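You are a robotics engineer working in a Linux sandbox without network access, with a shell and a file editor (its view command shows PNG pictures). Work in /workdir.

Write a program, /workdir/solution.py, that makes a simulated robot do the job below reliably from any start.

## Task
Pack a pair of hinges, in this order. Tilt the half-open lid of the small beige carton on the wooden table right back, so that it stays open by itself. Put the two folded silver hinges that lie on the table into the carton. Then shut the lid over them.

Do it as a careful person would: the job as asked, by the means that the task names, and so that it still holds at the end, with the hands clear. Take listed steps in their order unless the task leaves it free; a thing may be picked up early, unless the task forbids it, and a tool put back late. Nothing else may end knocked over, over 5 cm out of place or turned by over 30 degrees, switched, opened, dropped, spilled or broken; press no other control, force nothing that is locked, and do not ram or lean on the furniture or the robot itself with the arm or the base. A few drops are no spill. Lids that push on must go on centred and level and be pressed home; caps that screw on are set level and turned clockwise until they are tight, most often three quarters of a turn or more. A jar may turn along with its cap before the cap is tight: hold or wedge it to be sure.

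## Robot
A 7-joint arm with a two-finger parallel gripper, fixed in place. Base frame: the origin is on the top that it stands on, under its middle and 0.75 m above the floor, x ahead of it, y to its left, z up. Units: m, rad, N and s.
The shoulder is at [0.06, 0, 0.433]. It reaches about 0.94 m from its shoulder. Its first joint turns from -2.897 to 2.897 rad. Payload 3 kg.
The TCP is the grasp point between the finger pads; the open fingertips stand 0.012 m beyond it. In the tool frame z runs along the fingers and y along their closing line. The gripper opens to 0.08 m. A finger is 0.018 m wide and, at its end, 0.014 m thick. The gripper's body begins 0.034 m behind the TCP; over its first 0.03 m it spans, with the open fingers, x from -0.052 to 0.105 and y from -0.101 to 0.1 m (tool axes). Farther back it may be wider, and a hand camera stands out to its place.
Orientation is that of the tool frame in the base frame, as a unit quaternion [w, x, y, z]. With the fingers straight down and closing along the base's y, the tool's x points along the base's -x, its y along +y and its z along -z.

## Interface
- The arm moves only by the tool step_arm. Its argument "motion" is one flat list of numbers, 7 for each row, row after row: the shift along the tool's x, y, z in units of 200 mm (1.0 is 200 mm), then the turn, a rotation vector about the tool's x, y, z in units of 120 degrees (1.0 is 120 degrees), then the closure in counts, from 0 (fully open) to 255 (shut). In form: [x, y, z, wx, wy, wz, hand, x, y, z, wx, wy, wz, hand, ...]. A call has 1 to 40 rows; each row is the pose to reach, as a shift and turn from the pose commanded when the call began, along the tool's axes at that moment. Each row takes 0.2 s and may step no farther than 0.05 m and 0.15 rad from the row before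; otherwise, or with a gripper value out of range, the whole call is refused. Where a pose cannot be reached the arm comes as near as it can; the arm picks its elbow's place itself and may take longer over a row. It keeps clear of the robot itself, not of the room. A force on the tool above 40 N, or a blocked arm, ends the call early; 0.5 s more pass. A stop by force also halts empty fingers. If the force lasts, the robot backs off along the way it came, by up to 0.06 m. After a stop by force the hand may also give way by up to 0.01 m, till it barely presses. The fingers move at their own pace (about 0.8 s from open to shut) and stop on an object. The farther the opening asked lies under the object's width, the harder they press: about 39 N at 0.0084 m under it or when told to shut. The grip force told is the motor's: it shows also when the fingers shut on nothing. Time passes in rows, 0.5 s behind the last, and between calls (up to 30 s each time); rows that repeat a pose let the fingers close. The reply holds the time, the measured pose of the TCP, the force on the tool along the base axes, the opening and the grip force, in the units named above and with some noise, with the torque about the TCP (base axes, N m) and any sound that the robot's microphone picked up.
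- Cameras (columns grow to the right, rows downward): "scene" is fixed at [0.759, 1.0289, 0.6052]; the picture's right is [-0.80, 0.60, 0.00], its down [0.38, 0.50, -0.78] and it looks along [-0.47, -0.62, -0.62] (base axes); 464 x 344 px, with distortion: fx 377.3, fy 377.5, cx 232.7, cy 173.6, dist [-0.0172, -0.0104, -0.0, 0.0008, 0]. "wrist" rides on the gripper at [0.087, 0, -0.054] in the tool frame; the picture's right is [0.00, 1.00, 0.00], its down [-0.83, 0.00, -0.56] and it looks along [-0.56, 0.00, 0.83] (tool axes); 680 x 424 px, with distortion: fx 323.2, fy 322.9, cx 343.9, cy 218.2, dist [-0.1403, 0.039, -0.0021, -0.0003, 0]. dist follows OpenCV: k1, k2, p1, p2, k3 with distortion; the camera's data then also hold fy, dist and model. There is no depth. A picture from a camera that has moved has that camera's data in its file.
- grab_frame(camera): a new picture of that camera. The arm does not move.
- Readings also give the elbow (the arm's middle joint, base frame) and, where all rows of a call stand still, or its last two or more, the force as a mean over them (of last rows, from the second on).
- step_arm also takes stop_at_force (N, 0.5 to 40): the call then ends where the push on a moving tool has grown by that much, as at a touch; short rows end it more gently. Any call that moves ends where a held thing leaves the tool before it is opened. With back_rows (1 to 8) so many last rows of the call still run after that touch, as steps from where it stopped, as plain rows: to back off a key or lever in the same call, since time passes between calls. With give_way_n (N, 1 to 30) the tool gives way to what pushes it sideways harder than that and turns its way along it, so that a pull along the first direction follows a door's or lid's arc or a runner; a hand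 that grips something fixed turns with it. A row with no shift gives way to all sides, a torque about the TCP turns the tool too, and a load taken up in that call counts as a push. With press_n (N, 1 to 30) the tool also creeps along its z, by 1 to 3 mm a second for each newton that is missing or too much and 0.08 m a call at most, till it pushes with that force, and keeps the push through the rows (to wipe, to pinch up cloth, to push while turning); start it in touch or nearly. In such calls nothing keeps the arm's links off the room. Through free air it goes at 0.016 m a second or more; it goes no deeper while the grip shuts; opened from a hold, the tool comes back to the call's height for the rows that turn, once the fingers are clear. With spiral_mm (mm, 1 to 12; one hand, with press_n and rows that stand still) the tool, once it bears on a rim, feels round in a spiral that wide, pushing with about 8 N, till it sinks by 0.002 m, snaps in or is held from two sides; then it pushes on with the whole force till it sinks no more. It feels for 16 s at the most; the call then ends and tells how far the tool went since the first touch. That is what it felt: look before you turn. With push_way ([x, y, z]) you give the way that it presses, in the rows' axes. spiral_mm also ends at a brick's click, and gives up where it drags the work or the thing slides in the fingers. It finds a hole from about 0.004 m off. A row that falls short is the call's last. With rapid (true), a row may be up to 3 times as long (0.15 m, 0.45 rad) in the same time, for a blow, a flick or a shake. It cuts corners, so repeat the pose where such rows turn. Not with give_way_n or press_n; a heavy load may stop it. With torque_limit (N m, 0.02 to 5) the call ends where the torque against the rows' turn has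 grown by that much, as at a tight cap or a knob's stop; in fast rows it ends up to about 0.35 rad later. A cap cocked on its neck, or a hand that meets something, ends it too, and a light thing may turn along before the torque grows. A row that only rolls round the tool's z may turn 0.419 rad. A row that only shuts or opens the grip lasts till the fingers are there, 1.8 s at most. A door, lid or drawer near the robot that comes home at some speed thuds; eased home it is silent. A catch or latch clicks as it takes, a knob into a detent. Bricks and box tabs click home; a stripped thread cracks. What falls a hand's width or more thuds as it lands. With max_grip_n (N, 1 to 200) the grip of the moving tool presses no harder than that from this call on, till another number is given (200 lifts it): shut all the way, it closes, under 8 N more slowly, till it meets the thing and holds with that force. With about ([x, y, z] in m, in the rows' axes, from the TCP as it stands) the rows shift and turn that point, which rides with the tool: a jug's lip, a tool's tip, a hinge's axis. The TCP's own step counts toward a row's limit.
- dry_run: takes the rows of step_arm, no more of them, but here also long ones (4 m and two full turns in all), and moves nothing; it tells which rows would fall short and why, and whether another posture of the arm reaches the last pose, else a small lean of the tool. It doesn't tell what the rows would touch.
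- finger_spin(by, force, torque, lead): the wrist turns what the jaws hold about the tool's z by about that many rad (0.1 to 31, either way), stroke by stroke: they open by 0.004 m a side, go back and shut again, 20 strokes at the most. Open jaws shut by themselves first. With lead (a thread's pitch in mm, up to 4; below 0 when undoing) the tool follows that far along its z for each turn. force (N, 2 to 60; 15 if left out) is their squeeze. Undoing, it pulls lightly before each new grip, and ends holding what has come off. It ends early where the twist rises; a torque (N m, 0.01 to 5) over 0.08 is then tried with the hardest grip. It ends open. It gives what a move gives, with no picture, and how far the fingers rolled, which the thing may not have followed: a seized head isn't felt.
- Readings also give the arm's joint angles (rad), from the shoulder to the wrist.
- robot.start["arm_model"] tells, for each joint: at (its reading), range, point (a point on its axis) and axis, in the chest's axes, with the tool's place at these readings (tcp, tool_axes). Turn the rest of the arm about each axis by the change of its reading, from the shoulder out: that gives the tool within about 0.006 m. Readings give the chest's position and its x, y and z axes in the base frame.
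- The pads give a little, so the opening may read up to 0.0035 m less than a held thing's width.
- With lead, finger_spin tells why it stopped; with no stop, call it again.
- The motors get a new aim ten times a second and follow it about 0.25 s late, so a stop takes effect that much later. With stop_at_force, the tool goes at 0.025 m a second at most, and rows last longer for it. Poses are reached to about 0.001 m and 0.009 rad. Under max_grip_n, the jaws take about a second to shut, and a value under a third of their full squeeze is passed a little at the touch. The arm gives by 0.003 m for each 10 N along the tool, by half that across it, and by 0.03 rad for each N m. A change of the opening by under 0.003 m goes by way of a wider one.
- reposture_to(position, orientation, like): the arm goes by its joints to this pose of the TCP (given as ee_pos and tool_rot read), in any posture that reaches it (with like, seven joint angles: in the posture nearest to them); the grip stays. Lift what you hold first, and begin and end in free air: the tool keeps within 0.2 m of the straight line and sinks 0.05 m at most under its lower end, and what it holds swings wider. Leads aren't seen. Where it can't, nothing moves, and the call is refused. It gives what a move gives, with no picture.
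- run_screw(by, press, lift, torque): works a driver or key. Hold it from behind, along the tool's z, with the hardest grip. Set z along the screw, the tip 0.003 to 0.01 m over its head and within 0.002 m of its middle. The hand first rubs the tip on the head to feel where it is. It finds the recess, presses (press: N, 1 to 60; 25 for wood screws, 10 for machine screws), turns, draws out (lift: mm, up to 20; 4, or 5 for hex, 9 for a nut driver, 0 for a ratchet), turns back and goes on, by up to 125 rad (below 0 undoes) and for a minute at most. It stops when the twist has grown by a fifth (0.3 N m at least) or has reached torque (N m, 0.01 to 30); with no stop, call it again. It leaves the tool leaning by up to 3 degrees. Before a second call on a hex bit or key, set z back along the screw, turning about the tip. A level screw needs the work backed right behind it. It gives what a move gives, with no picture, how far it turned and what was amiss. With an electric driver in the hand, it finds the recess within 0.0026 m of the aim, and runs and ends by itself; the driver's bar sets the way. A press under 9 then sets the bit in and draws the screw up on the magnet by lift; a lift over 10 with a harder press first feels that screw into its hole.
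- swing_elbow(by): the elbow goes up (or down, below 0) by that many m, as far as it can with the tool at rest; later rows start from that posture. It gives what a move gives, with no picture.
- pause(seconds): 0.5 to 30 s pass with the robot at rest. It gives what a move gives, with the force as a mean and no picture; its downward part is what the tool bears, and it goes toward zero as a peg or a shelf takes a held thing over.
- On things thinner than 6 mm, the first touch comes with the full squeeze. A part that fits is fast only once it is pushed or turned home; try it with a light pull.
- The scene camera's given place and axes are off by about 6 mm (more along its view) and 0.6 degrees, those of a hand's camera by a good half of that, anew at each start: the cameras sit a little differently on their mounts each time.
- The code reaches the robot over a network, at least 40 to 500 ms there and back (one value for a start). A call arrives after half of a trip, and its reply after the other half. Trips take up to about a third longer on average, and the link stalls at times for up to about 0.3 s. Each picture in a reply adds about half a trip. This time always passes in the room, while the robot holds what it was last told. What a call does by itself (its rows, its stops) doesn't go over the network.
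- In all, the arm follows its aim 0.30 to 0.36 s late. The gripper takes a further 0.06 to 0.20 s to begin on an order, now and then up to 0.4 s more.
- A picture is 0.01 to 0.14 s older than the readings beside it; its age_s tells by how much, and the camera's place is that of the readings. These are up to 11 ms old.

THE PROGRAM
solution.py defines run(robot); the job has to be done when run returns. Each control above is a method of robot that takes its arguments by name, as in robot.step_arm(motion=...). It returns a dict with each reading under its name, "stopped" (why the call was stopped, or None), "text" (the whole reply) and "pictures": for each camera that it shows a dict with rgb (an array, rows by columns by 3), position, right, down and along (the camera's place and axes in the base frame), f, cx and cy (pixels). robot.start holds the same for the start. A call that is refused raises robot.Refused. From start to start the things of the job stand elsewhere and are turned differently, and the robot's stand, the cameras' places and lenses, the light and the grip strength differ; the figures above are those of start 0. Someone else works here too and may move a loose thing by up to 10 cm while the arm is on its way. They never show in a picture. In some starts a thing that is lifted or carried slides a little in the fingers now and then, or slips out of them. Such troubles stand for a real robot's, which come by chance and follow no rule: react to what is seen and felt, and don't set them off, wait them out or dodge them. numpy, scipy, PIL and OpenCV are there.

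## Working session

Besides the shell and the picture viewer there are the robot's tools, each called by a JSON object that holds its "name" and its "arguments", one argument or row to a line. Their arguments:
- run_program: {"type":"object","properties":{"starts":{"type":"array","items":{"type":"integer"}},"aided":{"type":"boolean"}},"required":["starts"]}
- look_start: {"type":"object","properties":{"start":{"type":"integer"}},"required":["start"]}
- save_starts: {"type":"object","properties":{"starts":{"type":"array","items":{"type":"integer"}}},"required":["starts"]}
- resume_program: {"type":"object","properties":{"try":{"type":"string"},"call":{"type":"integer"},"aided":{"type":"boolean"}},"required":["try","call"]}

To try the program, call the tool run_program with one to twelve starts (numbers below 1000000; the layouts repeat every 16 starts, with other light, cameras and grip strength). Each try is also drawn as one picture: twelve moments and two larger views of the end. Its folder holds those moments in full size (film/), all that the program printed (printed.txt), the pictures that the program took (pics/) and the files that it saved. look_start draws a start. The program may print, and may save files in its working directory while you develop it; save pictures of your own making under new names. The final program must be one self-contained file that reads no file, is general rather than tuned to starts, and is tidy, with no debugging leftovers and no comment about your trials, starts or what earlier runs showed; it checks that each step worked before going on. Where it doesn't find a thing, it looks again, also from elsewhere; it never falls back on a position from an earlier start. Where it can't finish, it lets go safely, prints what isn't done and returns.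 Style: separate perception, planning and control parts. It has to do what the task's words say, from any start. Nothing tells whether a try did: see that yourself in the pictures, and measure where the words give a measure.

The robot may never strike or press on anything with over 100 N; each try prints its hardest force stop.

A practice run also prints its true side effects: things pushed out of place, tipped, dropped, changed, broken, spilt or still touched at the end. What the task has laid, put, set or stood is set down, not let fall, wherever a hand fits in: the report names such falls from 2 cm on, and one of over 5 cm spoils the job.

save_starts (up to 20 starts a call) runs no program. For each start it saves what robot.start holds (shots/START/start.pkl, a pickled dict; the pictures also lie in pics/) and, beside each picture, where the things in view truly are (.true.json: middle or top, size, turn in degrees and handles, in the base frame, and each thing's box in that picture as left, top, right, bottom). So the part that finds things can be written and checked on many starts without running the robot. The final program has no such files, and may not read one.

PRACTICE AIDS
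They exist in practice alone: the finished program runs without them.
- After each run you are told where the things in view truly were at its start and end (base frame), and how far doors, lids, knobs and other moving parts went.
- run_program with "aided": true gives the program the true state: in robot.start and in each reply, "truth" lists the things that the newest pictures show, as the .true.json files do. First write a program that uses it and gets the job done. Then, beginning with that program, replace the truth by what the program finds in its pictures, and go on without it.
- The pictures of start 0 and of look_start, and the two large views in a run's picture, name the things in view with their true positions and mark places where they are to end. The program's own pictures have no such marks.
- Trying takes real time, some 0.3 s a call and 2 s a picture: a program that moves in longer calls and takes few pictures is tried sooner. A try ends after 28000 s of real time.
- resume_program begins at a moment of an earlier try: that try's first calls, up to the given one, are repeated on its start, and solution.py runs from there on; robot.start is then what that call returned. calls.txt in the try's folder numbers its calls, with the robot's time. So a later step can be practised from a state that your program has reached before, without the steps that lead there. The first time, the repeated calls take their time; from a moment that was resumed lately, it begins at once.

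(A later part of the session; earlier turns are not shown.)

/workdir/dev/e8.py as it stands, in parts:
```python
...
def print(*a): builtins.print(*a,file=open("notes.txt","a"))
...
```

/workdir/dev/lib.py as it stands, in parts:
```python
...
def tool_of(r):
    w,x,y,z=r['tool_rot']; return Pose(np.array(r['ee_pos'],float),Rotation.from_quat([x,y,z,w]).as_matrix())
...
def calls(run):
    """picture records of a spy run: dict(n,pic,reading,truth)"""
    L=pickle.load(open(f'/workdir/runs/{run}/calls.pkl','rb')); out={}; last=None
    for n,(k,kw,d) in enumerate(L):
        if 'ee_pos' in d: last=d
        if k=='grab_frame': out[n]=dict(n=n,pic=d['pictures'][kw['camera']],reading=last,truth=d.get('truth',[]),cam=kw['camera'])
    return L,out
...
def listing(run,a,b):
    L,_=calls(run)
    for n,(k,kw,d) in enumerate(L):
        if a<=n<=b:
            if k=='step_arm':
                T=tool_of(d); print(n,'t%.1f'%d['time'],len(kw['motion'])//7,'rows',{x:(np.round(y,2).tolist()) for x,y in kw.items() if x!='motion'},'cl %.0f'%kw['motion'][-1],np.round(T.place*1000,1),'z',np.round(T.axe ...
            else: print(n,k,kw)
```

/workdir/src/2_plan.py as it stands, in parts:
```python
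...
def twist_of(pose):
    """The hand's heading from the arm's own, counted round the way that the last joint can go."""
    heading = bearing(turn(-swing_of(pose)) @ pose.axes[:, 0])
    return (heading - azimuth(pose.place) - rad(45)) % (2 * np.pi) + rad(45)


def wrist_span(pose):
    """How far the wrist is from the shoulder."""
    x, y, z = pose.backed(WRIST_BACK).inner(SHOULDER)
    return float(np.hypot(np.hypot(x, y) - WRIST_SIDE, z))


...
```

```bash
cd /workdir; cat src/2_plan.py src/3_ctl.py
```

```text
# ======================================================================================
# Planning
# ======================================================================================

WRIST_BACK, WRIST_SIDE = 0.207, 0.088
WRIST_SPAN = (0.225, 0.715)
WRIST_TWIST = (rad(70), rad(380))
TRAVEL_HEIGHT, SURVEY_HEIGHT = 0.09, 0.46
PINCH_OPENING, PICK_OPENING, RELEASE_OPENING = 0.019, 0.036, 0.027
PINCH_RADIUS, PINCH_END = 0.023, rad(119)


def tool_axes(heading, lean=0.0):
    """Fingers down and the camera's side at this heading; a lean points the fingers that way."""
    ahead = level(heading)
    return np.column_stack([ahead, np.cross(-UP, ahead), -UP]) @ turn([0, lean, 0])


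def tool_with(point, at, axes):
    """The pose with these axes that brings a point of the tool to a place."""
    return Pose(at - axes @ np.asarray(point), axes)


def azimuth(place):
    return bearing(place - SHOULDER)


def swing_of(pose):
    """The rotation vector that takes fingers from straight down to this pose's lean."""
    axis = np.cross(-UP, pose.axes[:, 2])
    size = np.linalg.norm(axis)
    return axis if size < 1e-9 else axis / size * np.arctan2(size, -pose.axes[2, 2])


def twist_of(pose):
    """The hand's heading from the arm's own, counted round the way that the last joint can go."""
    heading = bearing(turn(-swing_of(pose)) @ pose.axes[:, 0])
    return (heading - azimuth(pose.place) - rad(45)) % (2 * np.pi) + rad(45)


def wrist_span(pose):
    """How far the wrist is from the shoulder."""
    x, y, z = pose.backed(WRIST_BACK).inner(SHOULDER)
    return float(np.hypot(np.hypot(x, y) - WRIST_SIDE, z))


def in_reach(pose):
    return (WRIST_SPAN[0] <= wrist_span(pose) <= WRIST_SPAN[1]
            and WRIST_TWIST[0] <= twist_of(pose) <= WRIST_TWIST[1])


def within_reach(pose, margin=0.003):
    """The pose, drawn in or pushed out as far as the arm needs."""
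    outward = level(azimuth(pose.place))
    for _ in range(150):
        span = wrist_span(pose)
        if span > WRIST_SPAN[1] - margin:
            pose = pose.shifted(-0.002 * outward)
        elif span < WRIST_SPAN[0] + margin:
            pose = pose.shifted(0.002 * outward)
        else:
            break
    return pose


def easy_joints(pose):
    """Joint angles near which the arm holds this pose with its elbow up."""
    return [azimuth(pose.place), 0.4, 0.0, 2.3, 0.0, 0.6, np.pi - twist_of(pose)]


def clearance(first, second):
    """The least distance between two groups of boxes; below zero they overlap."""
    least = 0.05
    for a in first:
        for b in second:
            if b.distance(a.pose.place) - np.linalg.norm(a.half) < least:
                least = min(least, a.distance(b.outline()).min(), b.distance(a.outline()).min())
    return least


def hand_clearance(tool, opening, obstacles):
    """The hand's distance from the obstacles, and the palm's from the table."""
    palm = palm_boxes(tool)
    lowest = min(box.corners()[:, 2].min() for box in palm)
    return min(lowest - 0.01, clearance(palm + finger_boxes(tool, opening), obstacles))


def travel(start, goal, height=TRAVEL_HEIGHT):
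    """Up, across and down, turning the way that the wrist allows and keeping off the stand."""
    first, last = (np.array([*p.place[:2], max(p.place[2], height)]) for p in (start, goal))
    twists, swings = (twist_of(start), twist_of(goal)), (swing_of(start), swing_of(goal))
    count = 2 + int(max(np.linalg.norm(last - first) / 0.04, abs(twists[1] - twists[0]) / 0.25))
    across = []
    for share in np.linspace(0, 1, count):
        place = first + share * (last - first)
        heading = azimuth(place) + twists[0] + share * (twists[1] - twists[0])
        axes = turn(swings[0] + share * (swings[1] - swings[0])) @ tool_axes(heading)
        pose = within_reach(Pose(place, axes))
        while clearance(palm_boxes(pose), [STAND]) < 0.012:
            pose = within_reach(pose.shifted(0.01 * UP))
        across.append(pose)
    return across + [goal]


def view_pose(target, heading, distance, lean=0.0):
    """The pose from which the hand's camera looks at the target, or the nearest in reach."""
    twist = np.clip((heading - azimuth(target) - rad(45)) % (2 * np.pi) + rad(45), rad(85), rad(365))
    sight = np.array([-np.sin(CAMERA_SLANT), 0, np.cos(CAMERA_SLANT)])
    pose = tool_with(CAMERA_PLACE + distance * sight, target, tool_axes(azimuth(target) + twist, lean))
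    return within_reach(pose.shifted(max(0.0, TRAVEL_HEIGHT - pose.place[2]) * UP), margin=0.01)


def survey_poses(target, twist):
    """Two poses above everything on the table that look at the target from different sides."""
    poses = [view_pose(target, azimuth(target) + twist, 0.56, lean) for lean in rad([45, 15])]
    return [within_reach(pose.shifted((SURVEY_HEIGHT - pose.place[2]) * UP), margin=0.02) for pose in poses]


def handy_heading(place, axis):
    """Of the two headings along an axis, the one nearer to the middle of the wrist's range."""
    return min((axis, axis + np.pi), key=lambda h: abs(twist_of(Pose(place, tool_axes(h))) - rad(215)))


def lid_views(carton):
    """From before and behind one end: between them the outlines tell any angle of the lid."""
    along, front = level(handy_heading(carton.place, carton.yaw)), carton.frame.axes[:, 1]
    return [view_pose(carton.frame.outer([0, -0.005, 0.03]), bearing(along + side * front), 0.2) for side in (-1.5, 0.6)]


def tip_toward(axes, way):
    """The corner, edge or face of the shut fingertips that lies farthest along a way."""
    tips = np.array([[x * FINGER_HALF_WIDTH, y * FINGER_THICKNESS, FINGER_TIP] for x in (-1, 1) for y in (-1, 1)])
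    ahead = tips @ axes.T @ way
    return tips[ahead > ahead.max() - 0.0002].mean(0)


def first_in_reach(paths):
    for path in paths:
        if all(in_reach(pose) for pose in path):
            return path
    raise Trouble("it is out of the arm's reach")


def stances(place, axis):
    """(heading, lean) along an axis: upright first, then leaning outward for a longer reach."""
    heading = handy_heading(place, axis)
    for lean in rad([0, 10, 20, 30]):
        for way in (heading, heading + np.pi):
            yield way, lean * np.sign(np.cos(way - azimuth(place)))


def pinch_arc(carton):
    """Fingers along the lid, with their pads on both its faces below the flap, swinging it about its
    fold for as far as the palm stays off the table."""
    def pinch(angle, heading, lean):
        lid = carton.lid_frame(angle)
        along, out = level(heading), -lid.axes[:, 1]
        return Pose(lid.outer([0, PINCH_RADIUS, 0]),
                    np.column_stack([along, np.cross(out, along), out]) @ turn([0, lean, 0]))

    angles = np.linspace(carton.lid, PINCH_END, 2 + int(abs(PINCH_END - carton.lid) / rad(3)))
    return first_in_reach([pinch(angle, *stance) for angle in angles] for stance in stances(carton.place, carton.yaw))


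def past_flap(pinch, carton, distance):
    """A pose this far out along the lid from a pinch, with the lid and its flap midway between the fingers."""
    inward = pinch.axes[:, 1] * np.sign(pinch.axes[:, 1] @ carton.frame.axes[:, 1])
    out = np.cross(inward, carton.frame.axes[:, 0])
    return within_reach(pinch.shifted((FLAP_DEPTH - CARD / 2) / 2 * inward + distance * out * np.sign(out[2])), margin=0.0)


def flap_press_arc(carton):
    """The shut fingertips ride on the flap's edge and take the lid down to its stop."""
    edges = [carton.lid_frame(angle).outer([0, FLAP_RADIUS, -FLAP_DEPTH]) - 0.0005 * UP
             for angle in np.arange(carton.lid - rad(4), LID_STOP + rad(2), rad(3))]
    holds = (tool_axes(*stance) for stance in stances(carton.place, carton.yaw))
    return first_in_reach([tool_with(tip_toward(axes, -UP), edge, axes) for edge in edges] for axes in holds)


def closing_arc(fold, angle, length, thickness, overlap):
    """The shut fingers take a lid's or leaf's edge up from behind, then its outer face down.
    The fold's x is the axis and its y is where the edge ends up."""
    front, touches = fold.axes[:, 1], []
    for now in np.linspace(angle, 0, 2 + int(angle / rad(6))):
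        swung = Pose(fold.place, fold.axes @ turn([now, 0, 0]))
        touch = (swung.outer([0, length, thickness]) - overlap * UP if now > np.pi / 2
                 else swung.outer([0, length - overlap, thickness]))
        touches.append(np.maximum(touch, [-np.inf, -np.inf, 0.002]))
    touches.insert(0, touches[0] - 0.008 * front + (0.008 * UP if angle < rad(60) else 0))
    across = handy_heading(fold.place, bearing(front))
    holds = (tool_axes(*stance) for stance in [(across, 0.0), *stances(fold.place, bearing(fold.axes[:, 0]))])
    return first_in_reach([tool_with(tip_toward(axes, front - UP), touch, axes) for touch in touches] for axes in holds)


def shutting_arc(carton):
    return closing_arc(carton.lid_frame(0.0), carton.lid, LID_LENGTH, CARD / 2, 0.007)


def folding_arc(hinge):
    return closing_arc(hinge.knuckle_frame(), hinge.gape, LEAF_LENGTH, KNUCKLE, 0.005)


def squeeze_pose(hinge):
    """Fingers on the table on both sides of a hinge's middle."""
    holds = (tool_axes(*stance) for stance in stances(hinge.place, hinge.yaw))
    return first_in_reach([tool_with(tip_toward(axes, -UP), hinge.place + 0.0005 * UP, axes)] for axes in holds)[0]


def probe_pose(carton, height):
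    """The shut fingers fit into the carton lengthwise; they lean so that the palm clears the lid."""
    back = -carton.frame.axes[:, 1]
    heading = handy_heading(carton.place, bearing(back))
    holds = (tool_axes(way, rad(10) * (level(way) @ back)) for way in (heading, heading + np.pi))
    return first_in_reach([tool_with(tip_toward(axes, -UP), carton.place + 0.002 * back + height * UP, axes)]
                          for axes in holds)[0]


def pick_pose(hinge, heading, lean):
    """Grip a hinge across one end, with the rest of it pointing to the camera's side."""
    ahead = level(hinge.yaw) * np.sign(np.cos(heading - hinge.yaw))
    heel = hinge.place - (HINGE_HALF[0] - 0.001) * ahead
    return tool_with([-FINGER_HALF_WIDTH, 0, FINGER_TIP], heel, tool_axes(bearing(ahead), lean))


def hover_over(pose, height):
    return within_reach(pose.shifted(height * UP), margin=0.0)


def pick_choices(hinge, obstacles, room=0.003):
    """(heading, lean) of the grips that the hand fits into and reaches, the best first."""
    choices = []
    for heading, lean in product((hinge.yaw, hinge.yaw + np.pi), rad([10, 5, 15, 0, 20, 25])):
        pose = pick_pose(hinge, heading, lean)
        if in_reach(pose):
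            free = min(hand_clearance(p, PICK_OPENING, obstacles) for p in (pose, hover_over(pose, 0.025)))
            if free > room:
                cost = abs(lean - rad(9)) - 40 * min(free, 0.012) + 20 * max(0, wrist_span(pose) - 0.70)
                choices.append((cost, heading, lean))
    return [choice[1:] for choice in sorted(choices)]


def drag_touches(hinge, obstacles):
    """Poses in which the shut fingertips press on a hinge, the most upright first."""
    for lean, along in product(rad([0, 10, 15, 20, 25, 30, 40]), (0, -0.014, 0.014, -0.026, 0.026)):
        poses = []
        for heading in azimuth(hinge.place) + rad(np.arange(0, 360, 15)):
            axes = tool_axes(heading, lean)
            poses.append(tool_with(tip_toward(axes, -UP), hinge.frame.outer([along, 0, KNUCKLE]), axes))
        rooms = [(min(hand_clearance(p, 0.0, obstacles) for p in (pose, pose.backed(0.02))), k)
                 for k, pose in enumerate(poses) if in_reach(pose)]
        if rooms and max(rooms)[0] > 0.003:
            yield poses[max(rooms)[1]]


def drag_path(hinge, obstacles, is_bare):
    """The poses of the shortest slide over bare table to where the hinge can be gripped, or None."""
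    def slide(distance, way, twist, share):
        return Hinge(*(hinge.place + share * distance * level(way))[:2], hinge.yaw + share * twist)

    moves = sorted(product((0.025, 0.045, 0.07, 0.1), rad(np.arange(0, 360, 30)), rad([0, -30, 30, -60, 60])),
                   key=lambda move: move[0] + 0.04 * abs(move[2]))
    room = min(0.004, clearance(hinge.boxes(), obstacles)) - 0.001
    for touch in islice(drag_touches(hinge, obstacles), 3):
        for move in moves:
            hinges = [slide(*move, share) for share in np.linspace(0, 1, 6)]
            path = [h.frame.carrying(hinge.frame.holding(touch)) for h in hinges]
            if (all(in_reach(pose) for pose in path) and is_bare(hinge_box(hinges[-1].frame).grown(0.008))
                    and all(clearance(h.boxes(), obstacles) > room for h in hinges[:0:-1])
                    and all(hand_clearance(pose, 0.0, obstacles) > 0.002 for pose in path[:0:-1])
                    and pick_choices(hinges[-1], obstacles, room=0.007)):
                return path
    return None


def placing_pose(carton, held, heading, floor):
    """The fingers don't fit into the carton: they stay over its rim and slant the hinge's free end
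    down to the floor, no more steeply than they must. Returns None where no slant will do."""
    ahead = level(carton.yaw) * np.sign(np.cos(heading - carton.yaw))
    toe, obstacles = held.outer([HINGE_HALF[0], 0, KNUCKLE]), carton.boxes()
    for lift, slant in product((0.0, 0.004, 0.008, 0.012), rad(np.arange(16, 38))):
        at = carton.place + (HINGE_HALF[0] - 0.001) * ahead + (floor + lift) * UP
        pose = tool_with(toe, at, tool_axes(bearing(ahead), -slant) @ held.axes.T)
        if in_reach(pose) and hand_clearance(pose, RELEASE_OPENING, obstacles) > 0.0015:
            return pose
    return None


def best_placing(carton, held, floor, hand):
    """The placing pose that turns the wrist least from where the hand is, or None."""
    poses = [placing_pose(carton, held, carton.yaw + flip, floor) for flip in (0, np.pi)]
    return min((pose for pose in poses if pose is not None), default=None,
               key=lambda pose: abs(twist_of(pose) - twist_of(hand)) + 100 * max(0, wrist_span(pose) - 0.70))


# ======================================================================================
# Control
# ======================================================================================

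class Interrupted(Exception):
    """A move that ended before its last pose."""


class FellShort(Interrupted):
    """A move whose poses the joints could not follow."""


class Arm:
    """Moves the hand through poses given in the base frame."""

    def __init__(self, robot):
        self.robot = robot
        self.closure = 0.0
        self._note(robot.start)
        self.aim = self.pose

    def _note(self, reading):
        self.reading = reading
        w, x, y, z = reading["tool_rot"]
        self.pose = Pose(np.array(reading["ee_pos"], float), Rotation.from_quat([x, y, z, w]).as_matrix())

    @property
    def opening(self):
        return float(self.reading["gripper_width"])

    def _rows(self, poses):
        return [float(value) for pose in poses for value in (
            *self.aim.inner(pose.place) / 0.2, *turn_between(self.aim.axes, pose.axes) / rad(120), self.closure)]

    def _steps(self, poses, step):
        steps, last = [], self.aim
        for pose in poses:
            shift, rotation = pose.place - last.place, turn_between(last.axes, pose.axes)
            count = 1 + int(max(np.linalg.norm(shift) / step, np.linalg.norm(rotation) / 0.14))
            steps += [Pose(last.place + shift * k / count, last.axes @ turn(rotation * k / count))
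                      for k in range(1, count + 1)]
            last = pose
        return steps

    def move(self, poses, step=0.04, rest=1, bearing_down=False, **options):
        """Go through the poses. In free air the next move starts from the measured pose, which takes
        out the servo's error; while bearing down on something it starts from the commanded one."""
        steps = self._steps(poses, step)
        steps += steps[-1:] * rest
        while steps:
            turned = np.array([np.linalg.norm(turn_between(self.aim.axes, p.axes)) for p in steps[:40]])
            count = int(np.argmax(turned > 2.8)) or len(turned)
            part, steps = steps[:count], steps[count:]
            self._note(self.robot.step_arm(motion=self._rows(part), **options))
            self.aim = part[-1]
            astray = (np.linalg.norm(self.pose.place - self.aim.place) > 0.008
                      or np.linalg.norm(turn_between(self.pose.axes, self.aim.axes)) > 0.04)
            if self.reading["stopped"] or astray:
                self.aim = self.pose
                raise Interrupted(self.reading["stopped"]) if self.reading["stopped"] else FellShort("the arm fell short")
        if not bearing_down:
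            self.aim = self.pose

    def go(self, pose, height=TRAVEL_HEIGHT):
        self.move(travel(self.pose, pose, height))

    def unwind(self):
        """The first and third joints can wind up against each other: set them straight, high over the table."""
        if abs(self.reading["joint angles"][2]) > 1.2:
            self.move([hover_over(self.pose, max(0.0, 0.18 - self.pose.place[2]))])
            with suppress(self.robot.Refused):
                self._note(self.robot.reposture_to(position=list(self.reading["ee_pos"]), like=easy_joints(self.pose),
                                                   orientation=list(self.reading["tool_rot"])))
                self.aim = self.pose

    def settle(self, pose, tolerance=0.0007):
        """Take out what is left between the hand and a pose in free air."""
        for _ in range(2):
            if np.linalg.norm(self.pose.place - pose.place) > tolerance:
                self.move([pose], step=0.005)

    def touch_down(self, pose, force, guarded=0.006):
        """Come down to a pose, the last of the way slowly and only until the hand meets something.
        Returns the height that was left."""
        if self.pose.place[2] > pose.place[2] + guarded + 0.002:
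            self.move([pose.shifted(guarded * UP)], step=0.012)
            self.settle(pose.shifted(guarded * UP))
        try:
            self.move([pose], step=0.003, bearing_down=True, stop_at_force=force)
        except Interrupted:
            pass
        return self.pose.place[2] - pose.place[2]

    def press_along(self, poses, force):
        """Bear down with a steady force, and keep it through the poses."""
        down = [float(value) for value in -UP @ self.aim.axes]
        self.move(poses[:1] * 5 + poses, step=0.005, bearing_down=True, press_n=force, push_way=down)

    def set_fingers(self, opening):
        """The opening for the moves to come."""
        self.closure = float(np.clip(255 * (1 - opening / MAX_OPENING), 0, 255))

    def grip(self, opening, force=200, rest=3):
        """Move the fingers alone."""
        self.set_fingers(opening)
        self.move([self.aim], rest=rest, bearing_down=True, max_grip_n=force)

    def picture(self, camera):
        return self.robot.grab_frame(camera=camera)["pictures"][camera]
```

```bash
cd /workdir; cat src/4_job.py; cat dev/spy.py dev/lib.py dev/nt.py dev/build.sh
```

```text
# ======================================================================================
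# The job
# ======================================================================================

LID_OPEN, LID_SHUT = rad(141), rad(4)
LID_WIDTH, HELD_WIDTH = (0.0002, 0.003), (0.017, 0.025)


class Job:
    """Each step looks, acts and is tried again until a new look shows that it is done."""

    def __init__(self, robot):
        self.arm = Arm(robot)
        self.mount = None
        self.carton = None
        self.hinges = []
        self.packed = 0
        self.stack = CARD
        self.fall = None
        self.picked_at = None
        self.done = []

    def run(self):
        self.repeat(self.find_carton, 4, "the carton was not found")
        self.repeat(self.open_lid, 8, "the lid is not tilted right back")
        self.done.append("open the lid")
        self.repeat(self.pack_hinge, 16, "a hinge could not be put into the carton")
        if self.packed >= 2:
            self.done.append("put both hinges in")
        elif not self.packed:
            raise Trouble("no hinge was found")
        self.repeat(self.shut_lid, 5, "the lid is not shut")
        self.done.append("shut the lid")

    def repeat(self, step, tries, failure):
        for _ in range(tries):
            try:
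                if step():
                    return
            except Interrupted as reason:
                print(f"Trying again: {reason}")
                self.let_go()
        raise Trouble(failure)

    def let_go(self):
        """Put a held hinge back, free the fingers and rise."""
        arm, place, self.picked_at = self.arm, self.picked_at, None
        with suppress(Interrupted):
            if place is not None and self.holds_hinge():
                arm.go(hover_over(place, 0.04))
                arm.touch_down(place, 5, guarded=0.035)
            elif place is not None:
                self.note_fall(arm.pose.outer([0.03, 0, 0]), bearing(arm.pose.axes[:, 0]))
        with suppress(Interrupted):
            if arm.opening > 0.002:
                arm.grip(min(arm.opening + 0.012, MAX_OPENING))
            arm.move([hover_over(arm.pose, max(0.02, TRAVEL_HEIGHT - arm.pose.place[2]))], step=0.015, max_grip_n=200)

    # Looking

    def look(self, pose=None, height=TRAVEL_HEIGHT):
        if pose is not None:
            with suppress(FellShort):
                self.arm.unwind()
                self.arm.go(pose, height)
        view = View(self.arm.picture("wrist"))
        if self.mount is not None:
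            view.correct(self.mount)
        return view.without(finger_shades(self.arm.pose, self.arm.opening))

    def search_places(self, near):
        """Where to look: the given place, what the scene camera hints at, then all round its middle."""
        if near is not None:
            yield near
        scene = View(self.arm.picture("scene"))
        hinges = [hinge.place for hinge in hinges_in(scene, least=0.78)[:2]]
        cartons = [np.array([x, y, 0.0]) for x, y, _ in carton_spots(scene)]
        middle = scene.on_table(scene.middle[None])[0]
        focus = np.mean(hinges, 0) if hinges and near is None else middle
        places = [focus] + hinges + sorted(cartons, key=lambda place: gap(place, focus))[:2]
        places += [middle + 0.25 * level(azimuth(middle) + quarter * np.pi / 2) for quarter in range(4)]
        for count, place in enumerate(places):
            if 0.15 < gap(place, SHOULDER) < 0.95 and all(gap(place, other) > 0.08 for other in places[:count]):
                yield place

    def surveys(self, near=None):
        """Pairs of views that look down on one place after another."""
        for place in self.search_places(near):
            twist = rad(90 if twist_of(self.arm.pose) < np.pi else 270)
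            with suppress(Interrupted):
                yield [self.look(pose, SURVEY_HEIGHT) for pose in survey_poses(place, twist)]

    def loose_hinges(self, views, carton):
        hinges = hinges_on_table(views, self.fall)
        return [hinge for hinge in hinges if carton.body_box().distance(hinge.frame.place) > 0][:2 - self.packed]

    def find_carton(self):
        """Find the carton from above and measure it from three sides. The first time, these views
        also tell how the camera sits on the hand."""
        for high_views in self.surveys(self.carton and self.carton.place):
            if carton := carton_on_table(high_views):
                break
        else:
            return False
        if self.picked_at is None:
            self.hinges = self.loose_hinges(high_views, carton)
        twists = sorted(rad([90, 180, 270]), key=lambda twist: abs(twist - twist_of(self.arm.pose)))
        views = [self.look(view_pose(carton.place + 0.02 * UP, azimuth(carton.place) + twist, distance, lean))
                 for twist, distance, lean in zip(twists, (0.24, 0.2, 0.2), (0.0, 0.2, 0.1))]
        if self.mount is None:
            self.mount = mount_error(high_views + views, carton.place)
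            for view in views:
                view.correct(self.mount)
        self.carton, agreement = fit_carton(views, [carton] + carton_guesses(carton.x, carton.y, carton.yaw))
        return agreement > 0.75

    def update_carton(self, *views, lid_known=True):
        """Measure the carton anew, seeking it if it is gone. Returns whether it is where it was."""
        last, carton = self.carton, carton_in(views, self.carton, lid_known)
        if carton is None:
            self.repeat(self.find_carton, 3, "the carton was lost from sight")
        else:
            self.carton = carton
        if self.carton.lid > LID_OPEN:
            self.carton = replace(self.carton, lid=LID_STOP)
        return carton is not None and gap(carton.place, last.place) < 0.008 and np.cos(carton.yaw - last.yaw) > 0.99

    def measure_lid(self):
        """The lid's angle, from views that are aimed at the carton."""
        for _ in range(3):
            if self.update_carton(*map(self.look, lid_views(self.carton)), lid_known=False):
                break
        return self.carton.lid

    # The lid

    def open_lid(self):
        self.arm.set_fingers(PINCH_OPENING)
        angle = self.measure_lid()
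        if angle < rad(48):
            raise Trouble("the lid is too low for the fingers to take it")
        if angle < rad(108):
            self.swing_lid()
        elif angle < LID_OPEN:
            self.press_lid()
        return angle >= LID_OPEN

    def swing_lid(self):
        """The empty carton is lighter than its fold is stiff, so the pinched lid is also pressed down
        to keep the carton standing."""
        arm = self.arm
        if not self.update_carton(self.look(past_flap(pinch_arc(self.carton)[0], self.carton, 0.043)), lid_known=False):
            return
        arc = pinch_arc(self.carton)
        try:
            arm.move([past_flap(arc[0], self.carton, 0.027)], step=0.01)
            arm.settle(past_flap(arc[0], self.carton, 0.027))
            arm.move([past_flap(arc[0], self.carton, 0.003), arc[0]], step=0.005, stop_at_force=5)
            arm.settle(arc[0])
            arm.grip(0.0, force=15, rest=5)
            if LID_WIDTH[0] < arm.opening < LID_WIDTH[1]:
                arm.press_along(arc, 4)
        finally:
            self.leave_lid()

    def leave_lid(self):
        """Open as wide as the front wall allows, so that the flap can't catch behind a pad."""
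        arm = self.arm
        upright = arm.pose.axes[:, 2] @ self.carton.frame.axes[:, 1] > -0.1
        arm.grip(0.044 if upright else PINCH_OPENING)
        arm.move([past_flap(arm.pose, self.carton, distance) for distance in (0.002, 0.045)], step=0.01)

    def press_lid(self):
        arc = flap_press_arc(self.carton)
        self.arm.set_fingers(0.0)
        self.arm.go(hover_over(arc[0], 0.012))
        self.arm.move(arc, step=0.004)

    def shut_lid(self):
        arm = self.arm
        arm.set_fingers(0.0)
        if self.measure_lid() < LID_SHUT:
            return True
        if self.update_carton(self.look(hover_over(shutting_arc(self.carton)[0], 0.06))):
            arc = shutting_arc(self.carton)
            arm.move([hover_over(arc[0], 0.02), arc[0]], step=0.012)
            arm.settle(arc[0])
            arm.move(arc[1:-1], step=0.005, bearing_down=True)
            arm.touch_down(arc[-1].shifted(-0.002 * UP), 4)
        return False

    # The hinges

    def obstacles(self):
        return self.carton.boxes() + [STAND] + [box for hinge in self.hinges[1:] for box in hinge.boxes()]

    def holds_hinge(self):
        return HELD_WIDTH[0] < self.arm.opening < HELD_WIDTH[1] and self.arm.closure > 250

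    def note_fall(self, place, yaw):
        """A hinge came down where it shouldn't: it is sought next, about there."""
        self.fall = place
        self.hinges.insert(0, Hinge(place[0], place[1], yaw))

    def pack_hinge(self):
        """One step toward having the next hinge in the carton. Returns True when none is left."""
        if not self.hinges and (self.packed >= 2 or not self.find_hinges()):
            return True
        hinge = self.sight_hinge()
        if hinge is None:
            return False
        if not hinge.folded:
            self.fold(hinge)
        elif choices := pick_choices(hinge, self.obstacles()):
            markings = self.pick(*choices[0])
            if markings:
                self.lay_in(markings)
        else:
            self.drag(hinge)
        return False

    def find_hinges(self):
        for views in self.surveys(self.carton.place):
            self.carton = carton_in(views, self.carton, lid_known=True) or self.carton
            self.hinges = self.loose_hinges(views, self.carton)
            if self.hinges:
                return True
        return False

    def sight_hinge(self):
        """Bring the next hinge and the carton up to date from nearby. Returns None if it is gone."""
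        last, others = self.hinges[0], self.hinges[1:]
        heading = handy_heading(last.place, last.yaw)
        self.arm.set_fingers(PICK_OPENING)
        view = self.look(view_pose(last.place, heading, 0.28, rad(25)))
        self.carton = carton_in([view], self.carton, lid_known=True) or self.carton
        seen = [hinge for hinge in hinges_in(view, self.fall)
                if gap(hinge.place, last.place) < 0.16 and self.carton.body_box().distance(hinge.frame.place) > 0
                and all(gap(hinge.place, other.place) > 0.02 for other in others)]
        hinge = min(seen, key=lambda hinge: gap(hinge.place, last.place), default=None)
        fallen = self.fall is not None and gap(last.place, self.fall) < 0.2
        if hinge and fallen:
            hinge = self.inspect(hinge)
        self.hinges = [hinge] + others if hinge else others
        if fallen and not hinge:
            self.feel_in_carton()
        return hinge

    def inspect(self, hinge):
        """A fall may have spread the leaves: measure the hinge from three sides."""
        heading = handy_heading(hinge.place, hinge.yaw)
        views = [self.look(view_pose(hinge.place, heading + aside, 0.18)) for aside in rad([-55, 55, 0])]
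        hinge, agreement = fit_hinge(views, hinge, may_gape=True)
        return hinge if agreement > 0.6 else None

    def look_in_carton(self, heading):
        view = self.look(view_pose(self.carton.place + 0.01 * UP, heading, 0.18, rad(15)))
        self.update_carton(view)
        return view

    def feel_in_carton(self):
        """Feel whether a lost hinge fell into the carton; the touch also presses spread leaves down."""
        arm = self.arm
        if steel_on(self.look_in_carton(handy_heading(self.carton.place, self.carton.yaw)), self.carton)[0] > 2e-4:
            pose = probe_pose(self.carton, self.stack + 0.001)
            arm.set_fingers(0.0)
            arm.go(hover_over(pose, 0.05))
            left = arm.touch_down(pose, 8, guarded=0.036 - self.stack)
            arm.move([hover_over(pose, 0.05)], step=0.01)
            if left > 0.0015 or not self.packed:
                self.packed, self.stack = self.packed + 1, self.stack + 0.001 + left

    def fold(self, hinge):
        arm = self.arm
        if hinge.roof or hinge.gape > rad(160):
            pose = squeeze_pose(hinge)
            arm.set_fingers(0.055)
            arm.go(hover_over(pose, 0.04))
            arm.touch_down(pose, 5, guarded=0.03)
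            arm.grip(0.0, force=8, rest=8)
            arm.grip(0.045)
            arm.move([pose.shifted(0.012 * UP), pose.shifted(0.012 * UP + 0.025 * pose.axes[:, 1])], step=0.005)
        else:
            arc = folding_arc(hinge)
            arm.set_fingers(0.0)
            arm.go(hover_over(arc[0], 0.035))
            arm.touch_down(arc[0], 5, guarded=0.02)
            arm.move(arc[1:-1], step=0.004, bearing_down=True)
            arm.touch_down(arc[-1], 4)

    def drag(self, hinge):
        """Slide a hinge that the fingers can't take to where they can."""
        view = self.look(view_pose(hinge.place, azimuth(hinge.place) + rad(270), 0.33, rad(30)))
        path = drag_path(hinge, self.obstacles(), bare_table(view, hinge))
        if path is None:
            raise Trouble("a hinge lies where the fingers can't get at it")
        self.arm.set_fingers(0.0)
        self.arm.go(within_reach(path[0].backed(0.04), margin=0.0))
        self.arm.move([path[0].backed(0.008)], step=0.01)
        if abs(self.arm.touch_down(path[0].shifted(-0.001 * UP), 3, guarded=0.01)) < 0.004:
            self.arm.press_along(path, 4)
            end = path[-1].carrying(path[0].holding(hinge.frame))
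            self.hinges[0] = Hinge(*end.place[:2], bearing(end.axes[:, 0]))
        self.arm.move([within_reach(self.arm.pose.backed(0.03), margin=0.0)], step=0.01)

    def pick(self, heading, lean):
        """Grip the next hinge. Returns its markings, or None if it isn't in the fingers."""
        arm, last = self.arm, self.hinges[0]
        arm.set_fingers(PICK_OPENING)
        hinge, agreement = fit_hinge([self.look(hover_over(pick_pose(last, heading, lean), 0.05))], last)
        if agreement < 0.8 or gap(hinge.place, last.place) > 0.008:
            return None
        pose = pick_pose(hinge, heading, lean)
        arm.move([hover_over(pose, 0.025)], step=0.015)
        if arm.touch_down(pose, 6, guarded=0.008) > 0.0025:
            return None
        arm.grip(HELD_WIDTH[0], rest=1)
        arm.grip(0.0)
        view = self.look()
        hinge, agreement = fit_hinge([view], hinge)
        if agreement < 0.8 or not self.holds_hinge():
            self.let_go()
            return None
        self.hinges.pop(0)
        self.picked_at = pose
        along = hinge.yaw if np.cos(hinge.yaw - heading) > 0 else hinge.yaw + np.pi
        return Markings(view, arm.pose, arm.pose.holding(Pose(hinge.frame.place, tool_axes(along))))

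    def check_carry(self, markings):
        """Measure the carried hinge and the carton. Returns the hinge's pose in the tool's frame."""
        view = self.look()
        if not self.holds_hinge():
            raise Interrupted("the hinge left the fingers")
        held, _ = markings.follow(view, self.arm.pose)
        self.update_carton(view.without([hinge_box(self.arm.pose.carrying(held)).grown(0.002)]))
        return held

    def lay_in(self, markings):
        arm, held = self.arm, markings.held
        floor = self.stack + 0.001
        arm.move([hover_over(self.picked_at, 0.02)], step=0.01)
        pose = best_placing(self.carton, held, floor, arm.pose)
        for _ in range(5):
            if pose is None:
                break
            arm.go(hover_over(pose, 0.06))
            held = self.check_carry(markings)
            aimed, pose = pose, best_placing(self.carton, held, floor, arm.pose)
            if pose is None or gap(pose.place, aimed.place) > 0.012 or pose.axes[:, 0] @ aimed.axes[:, 0] < 0.97:
                continue
            if arm.touch_down(pose, 4, guarded=0.034) < 0.007:
                toe = arm.pose.carrying(self.check_carry(markings)).outer([HINGE_HALF[0], 0, 0])
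                if np.all(np.abs(self.carton.frame.inner(toe)) < [0.047, 0.0055, 0.022]):
                    return self.release(pose)
            arm.move([hover_over(arm.pose, 0.04)], step=0.012)
        raise Interrupted("the hinge could not be brought into the carton")

    def release(self, pose):
        """Let the hinge's heel down and see that all of it lies inside."""
        self.arm.grip(RELEASE_OPENING)
        self.picked_at, self.packed = None, self.packed + 1
        self.arm.move([hover_over(pose, 0.04)], step=0.015)
        view = self.look_in_carton(bearing(pose.axes[:, 0]))
        inside, outside = steel_on(view, self.carton)
        beside = [hinge for hinge in hinges_in(view, self.carton.place) if 0 < self.carton.body_box().distance(hinge.frame.place) < 0.08
                  and all(gap(hinge.place, other.place) > 0.02 for other in self.hinges)]
        if inside > 4e-4 and outside < 1e-4 and not beside:
            self.stack += 2 * KNUCKLE
        else:
            self.packed -= 1
            self.note_fall((beside[0] if beside else self.carton).place, self.carton.yaw)


def run(robot):
    job = Job(robot)
    try:
        job.run()
    except (Trouble, robot.Refused) as reason:
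        print(f"Stopped: {reason}.")
    with suppress(Interrupted, robot.Refused):
        job.let_go()
        job.arm.move([hover_over(job.arm.pose, 0.08)])
    left = [step for step in ("open the lid", "put both hinges in", "shut the lid") if step not in job.done]
    print("Not done: " + ", ".join(left) + "." if left else "Both hinges are in the carton and its lid is shut.")


import pickle as _pickle, time as _time, builtins as _b
_LOG=[]
def _note(*a): _b.print(*a,file=open('notes.txt','a'))
def _fmt(x):
    if isinstance(x,Carton): return 'C(%.4f,%.4f,%.1f,lid %.1f)'%(x.x,x.y,np.degrees(x.yaw)%360,np.degrees(x.lid))
    if isinstance(x,Hinge): return 'H(%.4f,%.4f,%.1f%s)'%(x.x,x.y,np.degrees(x.yaw)%180,(' gape %.0f roof %d'%(np.degrees(x.gape),x.roof)) if x.gape or x.roof else '')
    if isinstance(x,Pose): return 'P(%.4f,%.4f,%.4f p%.0f)'%(*x.place,np.degrees(np.arcsin(x.axes[2,0])))
    if isinstance(x,(tuple,list)): return '['+' '.join(_fmt(y) for y in x[:6])+']'
    if isinstance(x,(float,np.floating)): return '%.3g'%x
    if isinstance(x,np.ndarray): return str(np.round(x*1000,1))
    return str(x) if x is None or isinstance(x,(bool,int,np.bool_)) else type(x).__name__
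class _Spy:
    def __init__(s,r): s.r=r; s.start=r.start; s.Refused=r.Refused; s.last=r.start; s.n=0; _LOG.append(('start',{},r.start))
    def __getattr__(s,k):
        def f(**kw):
            d=getattr(s.r,k)(**kw); s.last=d if 'time' in d else s.last; s.n+=1; _LOG.append((k,kw,d))
            if k=='reposture_to' or 'out of reach' in d['text']: _note('      ! call',s.n,k,d['joint angles'],[l[:150] for l in d['text'].split('\n') if 'out of reach' in l])
            if d.get('stopped'): _note('      ! call',s.n,d['stopped'][:70],d['contact_force'])
            for l in d['text'].split('\n'):
                if 'sound' in l or 'thud' in l: _note('      ! call',s.n,l[:100])
            if k=='grab_frame' and 'truth' in d and kw['camera']=='wrist':
                T=d['truth']; _note('      truth',s.n,[(t['top'][:2],t['yaw']%360-180) for t in T if t['name']=='hinge carton' and 'top' in t],[t['now'] for t in T if t['name']=='carton lid'],[(t['centre'],(t['yaw']+90)%180,t['tilt']) for t in T if t['name']=='butt hinge'],[t['now'] for t in T if t['name']=='hinge leaf' and t['now']<178] or '')
            return d
        return f
_S=[None]
def _trace(owner,name,pre=False):
    g=getattr(owner,name) if owner else globals()[name]
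    def f(*a,**k):
        if pre: _note('%s  (call %d, t=%.0f)'%(name,_S[0].n,_S[0].last['time']))
        r=g(*a,**k)
        if not pre: _note('   ',name,_fmt(r))
        return r
    setattr(owner,name,f) if owner else globals().__setitem__(name,f)
for _n in ('find_carton','swing_lid','press_lid','shut_lid','sight_hinge','fold','drag','pick','lay_in','release','let_go','feel_in_carton','find_hinges'): _trace(Job,_n,True)
for _n in ('hinges_on_table','carton_on_table','mount_error','carton_in','steel_on','pick_choices'): _trace(None,_n) if _n!='pick_choices' else None
_trace(Job,'inspect'); _trace(Markings,'follow'); _trace(Arm,'touch_down')
_run=run
def run(robot):
    _S[0]=_Spy(robot)
    try: _run(_S[0])
    finally: _pickle.dump(_LOG,open('calls.pkl','wb'))
import pickle,time,glob,sys
exec(''.join(open(f'/workdir/src/{f}').read() for f in ('0_head.py','1_perception.py','2_plan.py','3_ctl.py')))
def things(d,name): return [t for t in d['truth'] if t['name']==name]
def tool_of(r):
    w,x,y,z=r['tool_rot']; return Pose(np.array(r['ee_pos'],float),Rotation.from_quat([x,y,z,w]).as_matrix())
def view_of(d,mount=None):
    v=View(d['pic'])
    if mount is not None: v.correct(mount)
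    return v.without(finger_shades(tool_of(d['reading']),d['reading']['gripper_width']))
def true_carton(d):
    c=[t for t in things(d,'hinge carton') if 'top' in t]; l=things(d,'carton lid')
    if c and l: return Carton(c[0]['top'][0],c[0]['top'][1],rad(c[0]['yaw'])+np.pi,rad(l[0]['now']))
def wrap(a,p=2*np.pi): return (a+p/2)%p-p/2
def rgb_of(v): return np.clip(np.exp(v.colour)-8,0,255).astype(np.uint8)
def draw(im,v,boxes,col=(0,255,0)):
    for b in boxes:
        for a,c in v.project(b.corners())[EDGES]: cv2.line(im,tuple(np.round(a*16).astype(int)),tuple(np.round(c*16).astype(int)),col,1,cv2.LINE_AA,4)
def sheet(ims,nc,sc,out='/workdir/dev/m.png'):
    h=max(i.shape[0] for i in ims); w=max(i.shape[1] for i in ims)
    ims=[cv2.resize(cv2.copyMakeBorder(i,0,h-i.shape[0],0,w-i.shape[1],0),None,fx=sc,fy=sc,interpolation=cv2.INTER_AREA) for i in ims]
    while len(ims)%nc: ims.append(ims[0]*0)
    cv2.imwrite(out,np.vstack([np.hstack(ims[i:i+nc]) for i in range(0,len(ims),nc)])[...,::-1])
RUNS=['006_start3']+['007_start%d'%s for s in (4,5,7,8,9,15)]
def load(r): return pickle.load(open(f'/workdir/runs/{r}/log.pkl','rb'))
np.set_printoptions(suppress=True,precision=2,linewidth=200)
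def true_hinge(d,near):
    if not things(d,'butt hinge'): return None
    b=min(things(d,'butt hinge'),key=lambda t:gap(t['centre'],near)); ls=[l for l in things(d,'hinge leaf') if gap(l['centre'],b['centre'])<0.03]
    if not ls or ls[0]['now']>178: return Hinge(*b['centre'][:2],rad(b['yaw']+90))
    l=ls[0]; g=rad(180-l['now']); ax=np.array(l['axis']); piv=np.array(l['pivot']); roof=piv[2]>0.007
    low=min([b['centre'],l['centre']],key=lambda c:c[2]); yaw=bearing(ax)
    if np.cross(UP,ax)@(np.array(low)-piv)<0: yaw+=np.pi
    h=Hinge(0,0,yaw,g,roof); k=h.knuckle_frame().place
    return replace(h,x=piv[0]-k[0],y=piv[1]-k[1])
def calls(run):
    """picture records of a spy run: dict(n,pic,reading,truth)"""
    L=pickle.load(open(f'/workdir/runs/{run}/calls.pkl','rb')); out={}; last=None
    for n,(k,kw,d) in enumerate(L):
        if 'ee_pos' in d: last=d
        if k=='grab_frame': out[n]=dict(n=n,pic=d['pictures'][kw['camera']],reading=last,truth=d.get('truth',[]),cam=kw['camera'])
    return L,out
def mount_of(run):
    import re
    m=re.search(r'mount_error \[(.*)\]',open(f'/workdir/runs/{run}/notes.txt').read()); return np.array(m.group(1).split(),float)/1000
def crop(im,v,pt,h=110):
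    c=v.project(np.array(pt)).astype(int); im=cv2.copyMakeBorder(im,h,h,h,h,0); c=np.clip(c,0,[im.shape[1]-2*h,im.shape[0]-2*h]); return im[c[1]:c[1]+2*h,c[0]:c[0]+2*h].copy()
def listing(run,a,b):
    L,_=calls(run)
    for n,(k,kw,d) in enumerate(L):
        if a<=n<=b:
            if k=='step_arm':
                T=tool_of(d); print(n,'t%.1f'%d['time'],len(kw['motion'])//7,'rows',{x:(np.round(y,2).tolist()) for x,y in kw.items() if x!='motion'},'cl %.0f'%kw['motion'][-1],np.round(T.place*1000,1),'z',np.round(T.axes[:,2],2),'F',d['contact_force'],'w',d['gripper_width'],d['gripper_force'],(d['stopped'] or '')[:40])
            else: print(n,k,kw)
import sys,re
# compact notes: nt.py run [from_call to_call] ; truth lines only when they change
run=sys.argv[1]; a,b=(int(sys.argv[2]),int(sys.argv[3])) if len(sys.argv)>2 else (0,9999); n=0; last=None; out=[]
for l in open(f'/workdir/runs/{run}/notes.txt'):
    m=re.search(r'(?:truth|call) (\d+)',l)
    if m: n=int(m.group(1))
    if not a<=n<=b: continue
    if l.strip().startswith('truth'):
        body=l.split(None,2)[2]
        if body==last: continue
        last=body; l='T%d '%n+re.sub(r'[\[\]()]|\.0\b','',body).replace(', ',',')
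    l=re.sub(r'\b0\.(?=\d)','.',l.strip().replace('carton_in ',''))
    out.append(('\n' if '(call' in l else ' | ')+l.replace('  (call ','(')[:170])
print(''.join(out))
#!/bin/sh
cd /workdir; cat src/0_head.py src/1_perception.py src/2_plan.py src/3_ctl.py src/4_job.py $@ > solution.py; python -m pyflakes solution.py 2>/dev/null; python -c "import ast;ast.parse(open('solution.py').read())"
```

```bash
cd /workdir; python dev/nt.py 019_start8 0 70; echo ======; python dev/nt.py 019_start11
```

```text
find_carton(0, t=0) | T3 .46,.389,45 65 .588,.647,.003,42,0,.293,.221,.003,9,0 | carton_on_table C(.4568,.3904,45.2,lid 58.7) | hinges_on_table [H(.2928,.2255,10.2) H(.5825,.6462,43.3)] | mount_error [ .5  .7 -8.2 -5.2  .7  3.8  1.7] | C(.4607,.3895,45.1,lid 63.8)
swing_lid(15, t=42) | C(.4602,.3890,45.0,lid 64.9) | T25 .46,.391,45 118.1 .588,.647,.003,42,0,.293,.221,.003,9,0 | C(.4609,.3913,45.4,lid 118.3)
press_lid(27, t=72) | T31 .458,.393,45 150 .588,.647,.003,42,0,.293,.221,.003,9,0 | C(.4592,.3930,45.5,lid 151.5)
sight_hinge(33, t=88) | None
pick(35, t=92) | ! call 40 step_arm [1.065, .766, -.124, 2.836, .07, -.571, -2.386] ['out of reach, approached as far as the arm can: row 2 (row 2: joint 6 at its end (1 is at the shoulde
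let_go(40, t=104)
sight_hinge(42, t=107) | None
pick(45, t=115) | ! call 50 step_arm [1.093, .768, -.152, 2.834, .042, -.567, -2.365] ['out of reach, approached as far as the arm can: row 2 (row 2: joint 6 at its end (1 is at the should
let_go(50, t=127)
sight_hinge(52, t=131) | None
pick(55, t=138) | ! call 60 step_arm [1.059, .757, -.12, 2.843, .073, -.576, -2.4] ['out of reach, approached as far as the arm can: row 1 (row 1: joint 6 at its end (1 is at the shoulder)
let_go(60, t=150)
sight_hinge(62, t=154) | None
pick(65, t=162) | ! call 70 step_arm [1.091, .754, -.143, 2.847, .066, -.567, -2.379] ['out of reach, approached as far as the arm can: row 1 (row 1: joint 6 at its end (1 is at the should
let_go(70, t=173)
======

find_carton(0, t=0) | T3 .424,.354,45 65 .657,.472,.003,43,0,.371,.418,.003,87,0 | carton_on_table C(.4262,.3591,44.7,lid 62.4) | hinges_on_table [H(.6556,.4781,44.2) H(.3753,.4227,87.4)] | mount_error [ .2  .3 -7.1 -4.6 -6.7 -.9  3.3] | C(.4253,.3539,45.0,lid 64.3)
swing_lid(15, t=40) | C(.4252,.3539,44.8,lid 64.9) | T27 .423,.355,45 118.6 .657,.472,.003,43,0,.371,.418,.003,87,0 | C(.4243,.3545,44.8,lid 118.7)
press_lid(29, t=71) | T33 .419,.359,45 150 .657,.472,.003,43,0,.371,.418,.003,87,0 | C(.4199,.3584,44.7,lid 151.6)
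sight_hinge(35, t=86) | C(.4217,.3584,46.4,lid 150.0)
pick(37, t=90) | touch_down .00202 | T47 .419,.359,45 150 .657,.473,.003,43,4,.371,.418,.003,87,0 176.9
lay_in(47, t=106) | ! call 48 stopped in row 4: the held thing left the tool; the commanded pose is  [.1, -1.3, -.8]
let_go(48, t=108)
sight_hinge(49, t=110) | T52 .419,.359,45 150 .668,.464,.003,28,0,.371,.418,.003,87,0 | C(.4218,.3582,46.6,lid 150.0) | inspect H(.6682,.4651,28.1)
pick(58, t=129) | touch_down .000319
lay_in(68, t=147) | T71 .419,.359,45 150 .425,.361,.087,46,33,.371,.418,.003,87,0 | follow [P(.0275,.0002,.0161 p9) .896] | C(.4205,.3589,44.6,lid 150.0) | touch_down -.000741 | T75 .419,.359,45 150 .424,.362,.024,44,33,.371,.418,.003,87,0 | follow [P(.0265,-.0001,.0166 p10) .565] | C(.4205,.3587,45.0,lid 150.0)
release(75, t=161) | T79 .419,.359,45 149.9 .422,.361,.004,44,0,.371,.418,.003,87,0 | C(.4203,.3585,44.4,lid 150.0) | steel_on [.00142 0]
sight_hinge(79, t=169) | C(.4194,.3581,44.7,lid 150.0)
pick(81, t=175) | touch_down .000419 | T90 .419,.359,45 149.9 .422,.361,.004,44,0,.373,.417,.003,87,1
lay_in(90, t=186) | ! call 92 stopped in row 9: the held thing left the tool; the commanded pose is  [.1, .2, -.2]
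let_go(92, t=191)
sight_hinge(93, t=192) | T95 .419,.359,45 149.9 .422,.361,.004,44,0,.334,.394,.008,5,126 108.5 | C(.4196,.3577,44.8,lid 150.0)
feel_in_carton(95, t=195) | C(.4196,.3585,44.3,lid 150.0) | steel_on [.0014 0] | ! call 100 stopped in row 7: the force on the tool changed by as much as was aske [.5, .9, .7] | touch_down .0183
shut_lid(101, t=207) | T103 .419,.358,44 150 .422,.36,.004,44,0,.334,.394,.008,5,126 108.5 | C(.4196,.3576,44.5,lid 150.7) | C(.4200,.3568,44.7,lid 150.0) | ! call 112 stopped in row 3: the force on the tool changed by as much as was aske [-.4, -1.0, .5] | touch_down .00255
shut_lid(112, t=233) | T114 .417,.359,44 -0 .421,.361,.004,44,0,.334,.394,.008,5,126 108.5 | C(.4186,.3591,44.3,lid .0)
let_go(116, t=240)
```

```bash
cd /workdir; cat > /tmp/a.py <<'E'
exec(open('/workdir/dev/lib.py').read())
listing('019_start8',33,42)
L,P=calls('019_start8')
print(L[40][2]['text'][:900])
for j in L[0][2]['arm_model']['joints'] if 'joints' in L[0][2]['arm_model'] else []: print(j)
print(L[0][2]['arm_model'].keys())
for n in range(33,42):
    d=L[n][2]
    if 'joint angles' in d: print(n,d['joint angles'],wrist_span(tool_of(d)),np.degrees(twist_of(tool_of(d))))
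print('-----')
listing('019_start11',90,102)
E
python /tmp/a.py
```

```text
33 grab_frame {'camera': 'wrist'}
34 t91.9 9 rows {} cl 140 [302.2 230.1 191.1] z [-0.41 -0.07 -0.91] F [-0.8, -0.2, 0.1] w 0.036 0.1 
35 grab_frame {'camera': 'wrist'}
36 t98.6 24 rows {} cl 140 [267.6 215.3 101. ] z [ 0.11  0.01 -0.99] F [0.6, 0.0, 0.6] w 0.036 0.1 
37 t100.4 5 rows {} cl 140 [263.2 212.9  62.5] z [ 0.17  0.03 -0.98] F [0.1, -0.7, -0.3] w 0.036 0.1 
38 grab_frame {'camera': 'wrist'}
39 t102.3 3 rows {} cl 140 [264.5 216.9  39. ] z [ 0.17  0.03 -0.98] F [-0.9, -0.4, -0.6] w 0.036 0.1 
40 t103.6 3 rows {} cl 140 [264.4 215.6  30.7] z [ 0.17  0.02 -0.99] F [-0.4, 0.5, 0.3] w 0.036 0.1 
41 t105.4 4 rows {'max_grip_n': 200} cl 102 [264.2 215.6  30.6] z [ 0.17  0.02 -0.99] F [-0.5, 0.5, -0.1] w 0.0482 0.1 
42 t107.3 5 rows {'max_grip_n': 200} cl 102 [262.6 215.7  90.7] z [ 0.17  0.02 -0.99] F [0.6, 0.3, -0.2] w 0.0482 0.0 
time: 103.6
ee_pos: [0.2644, 0.2156, 0.0307]
tool_rot: [-0.005, 0.993, 0.082, 0.084]
contact_force: [-0.4, 0.5, 0.3]
torque: [-0.01, -0.02, 0.02]
gripper_width: 0.036
gripper_force: 0.1
joint angles: [1.065, 0.766, -0.124, 2.836, 0.07, -0.571, -2.386]
elbow: [0.2034, 0.2377, 0.6032]
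out of reach, approached as far as the arm can: row 2 (row 2: joint 6 at its end (1 is at the shoulder); short by 0.009 m and 0.0 rad)
joints allow a turn about the tool's z of: [1.571, -1.571]
chest position: [0.0, 0.0001, 0.433]
chest axes: [[1.0, 0.0, 0.0], [0.0, 1.0, 0.0], [0.0, 0.0, 1.0]]
dict_keys(['at', 'range', 'point', 'axis', 'slides', 'tcp', 'tool_axes'])
34 [0.202, 0.101, 0.471, 2.672, 0.227, 0.773, 0.312] 0.3285097439879541 146.45277577524098
36 [1.45, 0.536, -0.75, 2.88, -0.902, -0.374, -1.274] 0.23566253823793096 302.69553030099615
37 [1.492, 0.754, -0.62, 2.882, -0.52, -0.574, -1.803] 0.2523307628551363 323.1059050241697
39 [1.293, 0.775, -0.375, 2.848, -0.23, -0.574, -2.07] 0.27192833382672105 322.75584197975957
40 [1.065, 0.766, -0.124, 2.836, 0.07, -0.571, -2.386] 0.27769975150026505 322.91379995975973
41 [1.066, 0.766, -0.126, 2.836, 0.07, -0.571, -2.386] 0.27768633525395936 322.88579562641246
-----
90 grab_frame {'camera': 'wrist'}
91 t188.3 4 rows {} cl 255 [374.2 447.9  34.3] z [-0.01 -0.17 -0.98] F [0.9, 0.2, 0.0] w 0.0204 42.1 
92 t191.0 13 rows {} cl 255 [403.  411.   97.7] z [ 0.08  0.   -1.  ] F [0.1, 0.2, -0.2] w 0.0001 34.0 stopped in row 9: the held thing left th
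93 t192.3 3 rows {'max_grip_n': 200} cl 255 [402.6 411.7 117.4] z [ 0.08  0.   -1.  ] F [-0.1, 0.5, -0.3] w 0.0001 33.9 
94 t194.9 7 rows {} cl 140 [396.1 393.5 189.5] z [-0.17 -0.39 -0.9 ] F [-0.8, 0.1, 0.8] w 0.0361 0.0 
95 grab_frame {'camera': 'wrist'}
96 t197.3 6 rows {} cl 140 [426.9 364.2 106.9] z [-0.19 -0.18 -0.97] F [-0.1, 0.0, -0.2] w 0.0361 0.0 
97 grab_frame {'camera': 'wrist'}
98 t202.1 17 rows {} cl 255 [425.  353.8  69.9] z [ 0.12 -0.13 -0.98] F [0.5, 0.0, 0.7] w 0.0 33.8 
99 t203.4 3 rows {} cl 255 [425.7 352.5  49.9] z [ 0.12 -0.13 -0.98] F [0.2, 0.4, -0.7] w 0.0 34.3 
100 t205.5 11 rows {'stop_at_force': 8} cl 255 [426.4 350.9  39.4] z [ 0.13 -0.12 -0.98] F [0.5, 0.9, 0.7] w 0.0 34.2 stopped in row 7: the force on the tool 
101 t207.3 5 rows {} cl 255 [425.6 352.7  70.1] z [ 0.12 -0.13 -0.98] F [-0.6, 0.6, 0.4] w 0.0 33.6 
102 t209.8 9 rows {} cl 255 [427.6 330.6 141.9] z [-0. -0. -1.] F [0.1, 0.9, 0.0] w 0.0 33.6 
```

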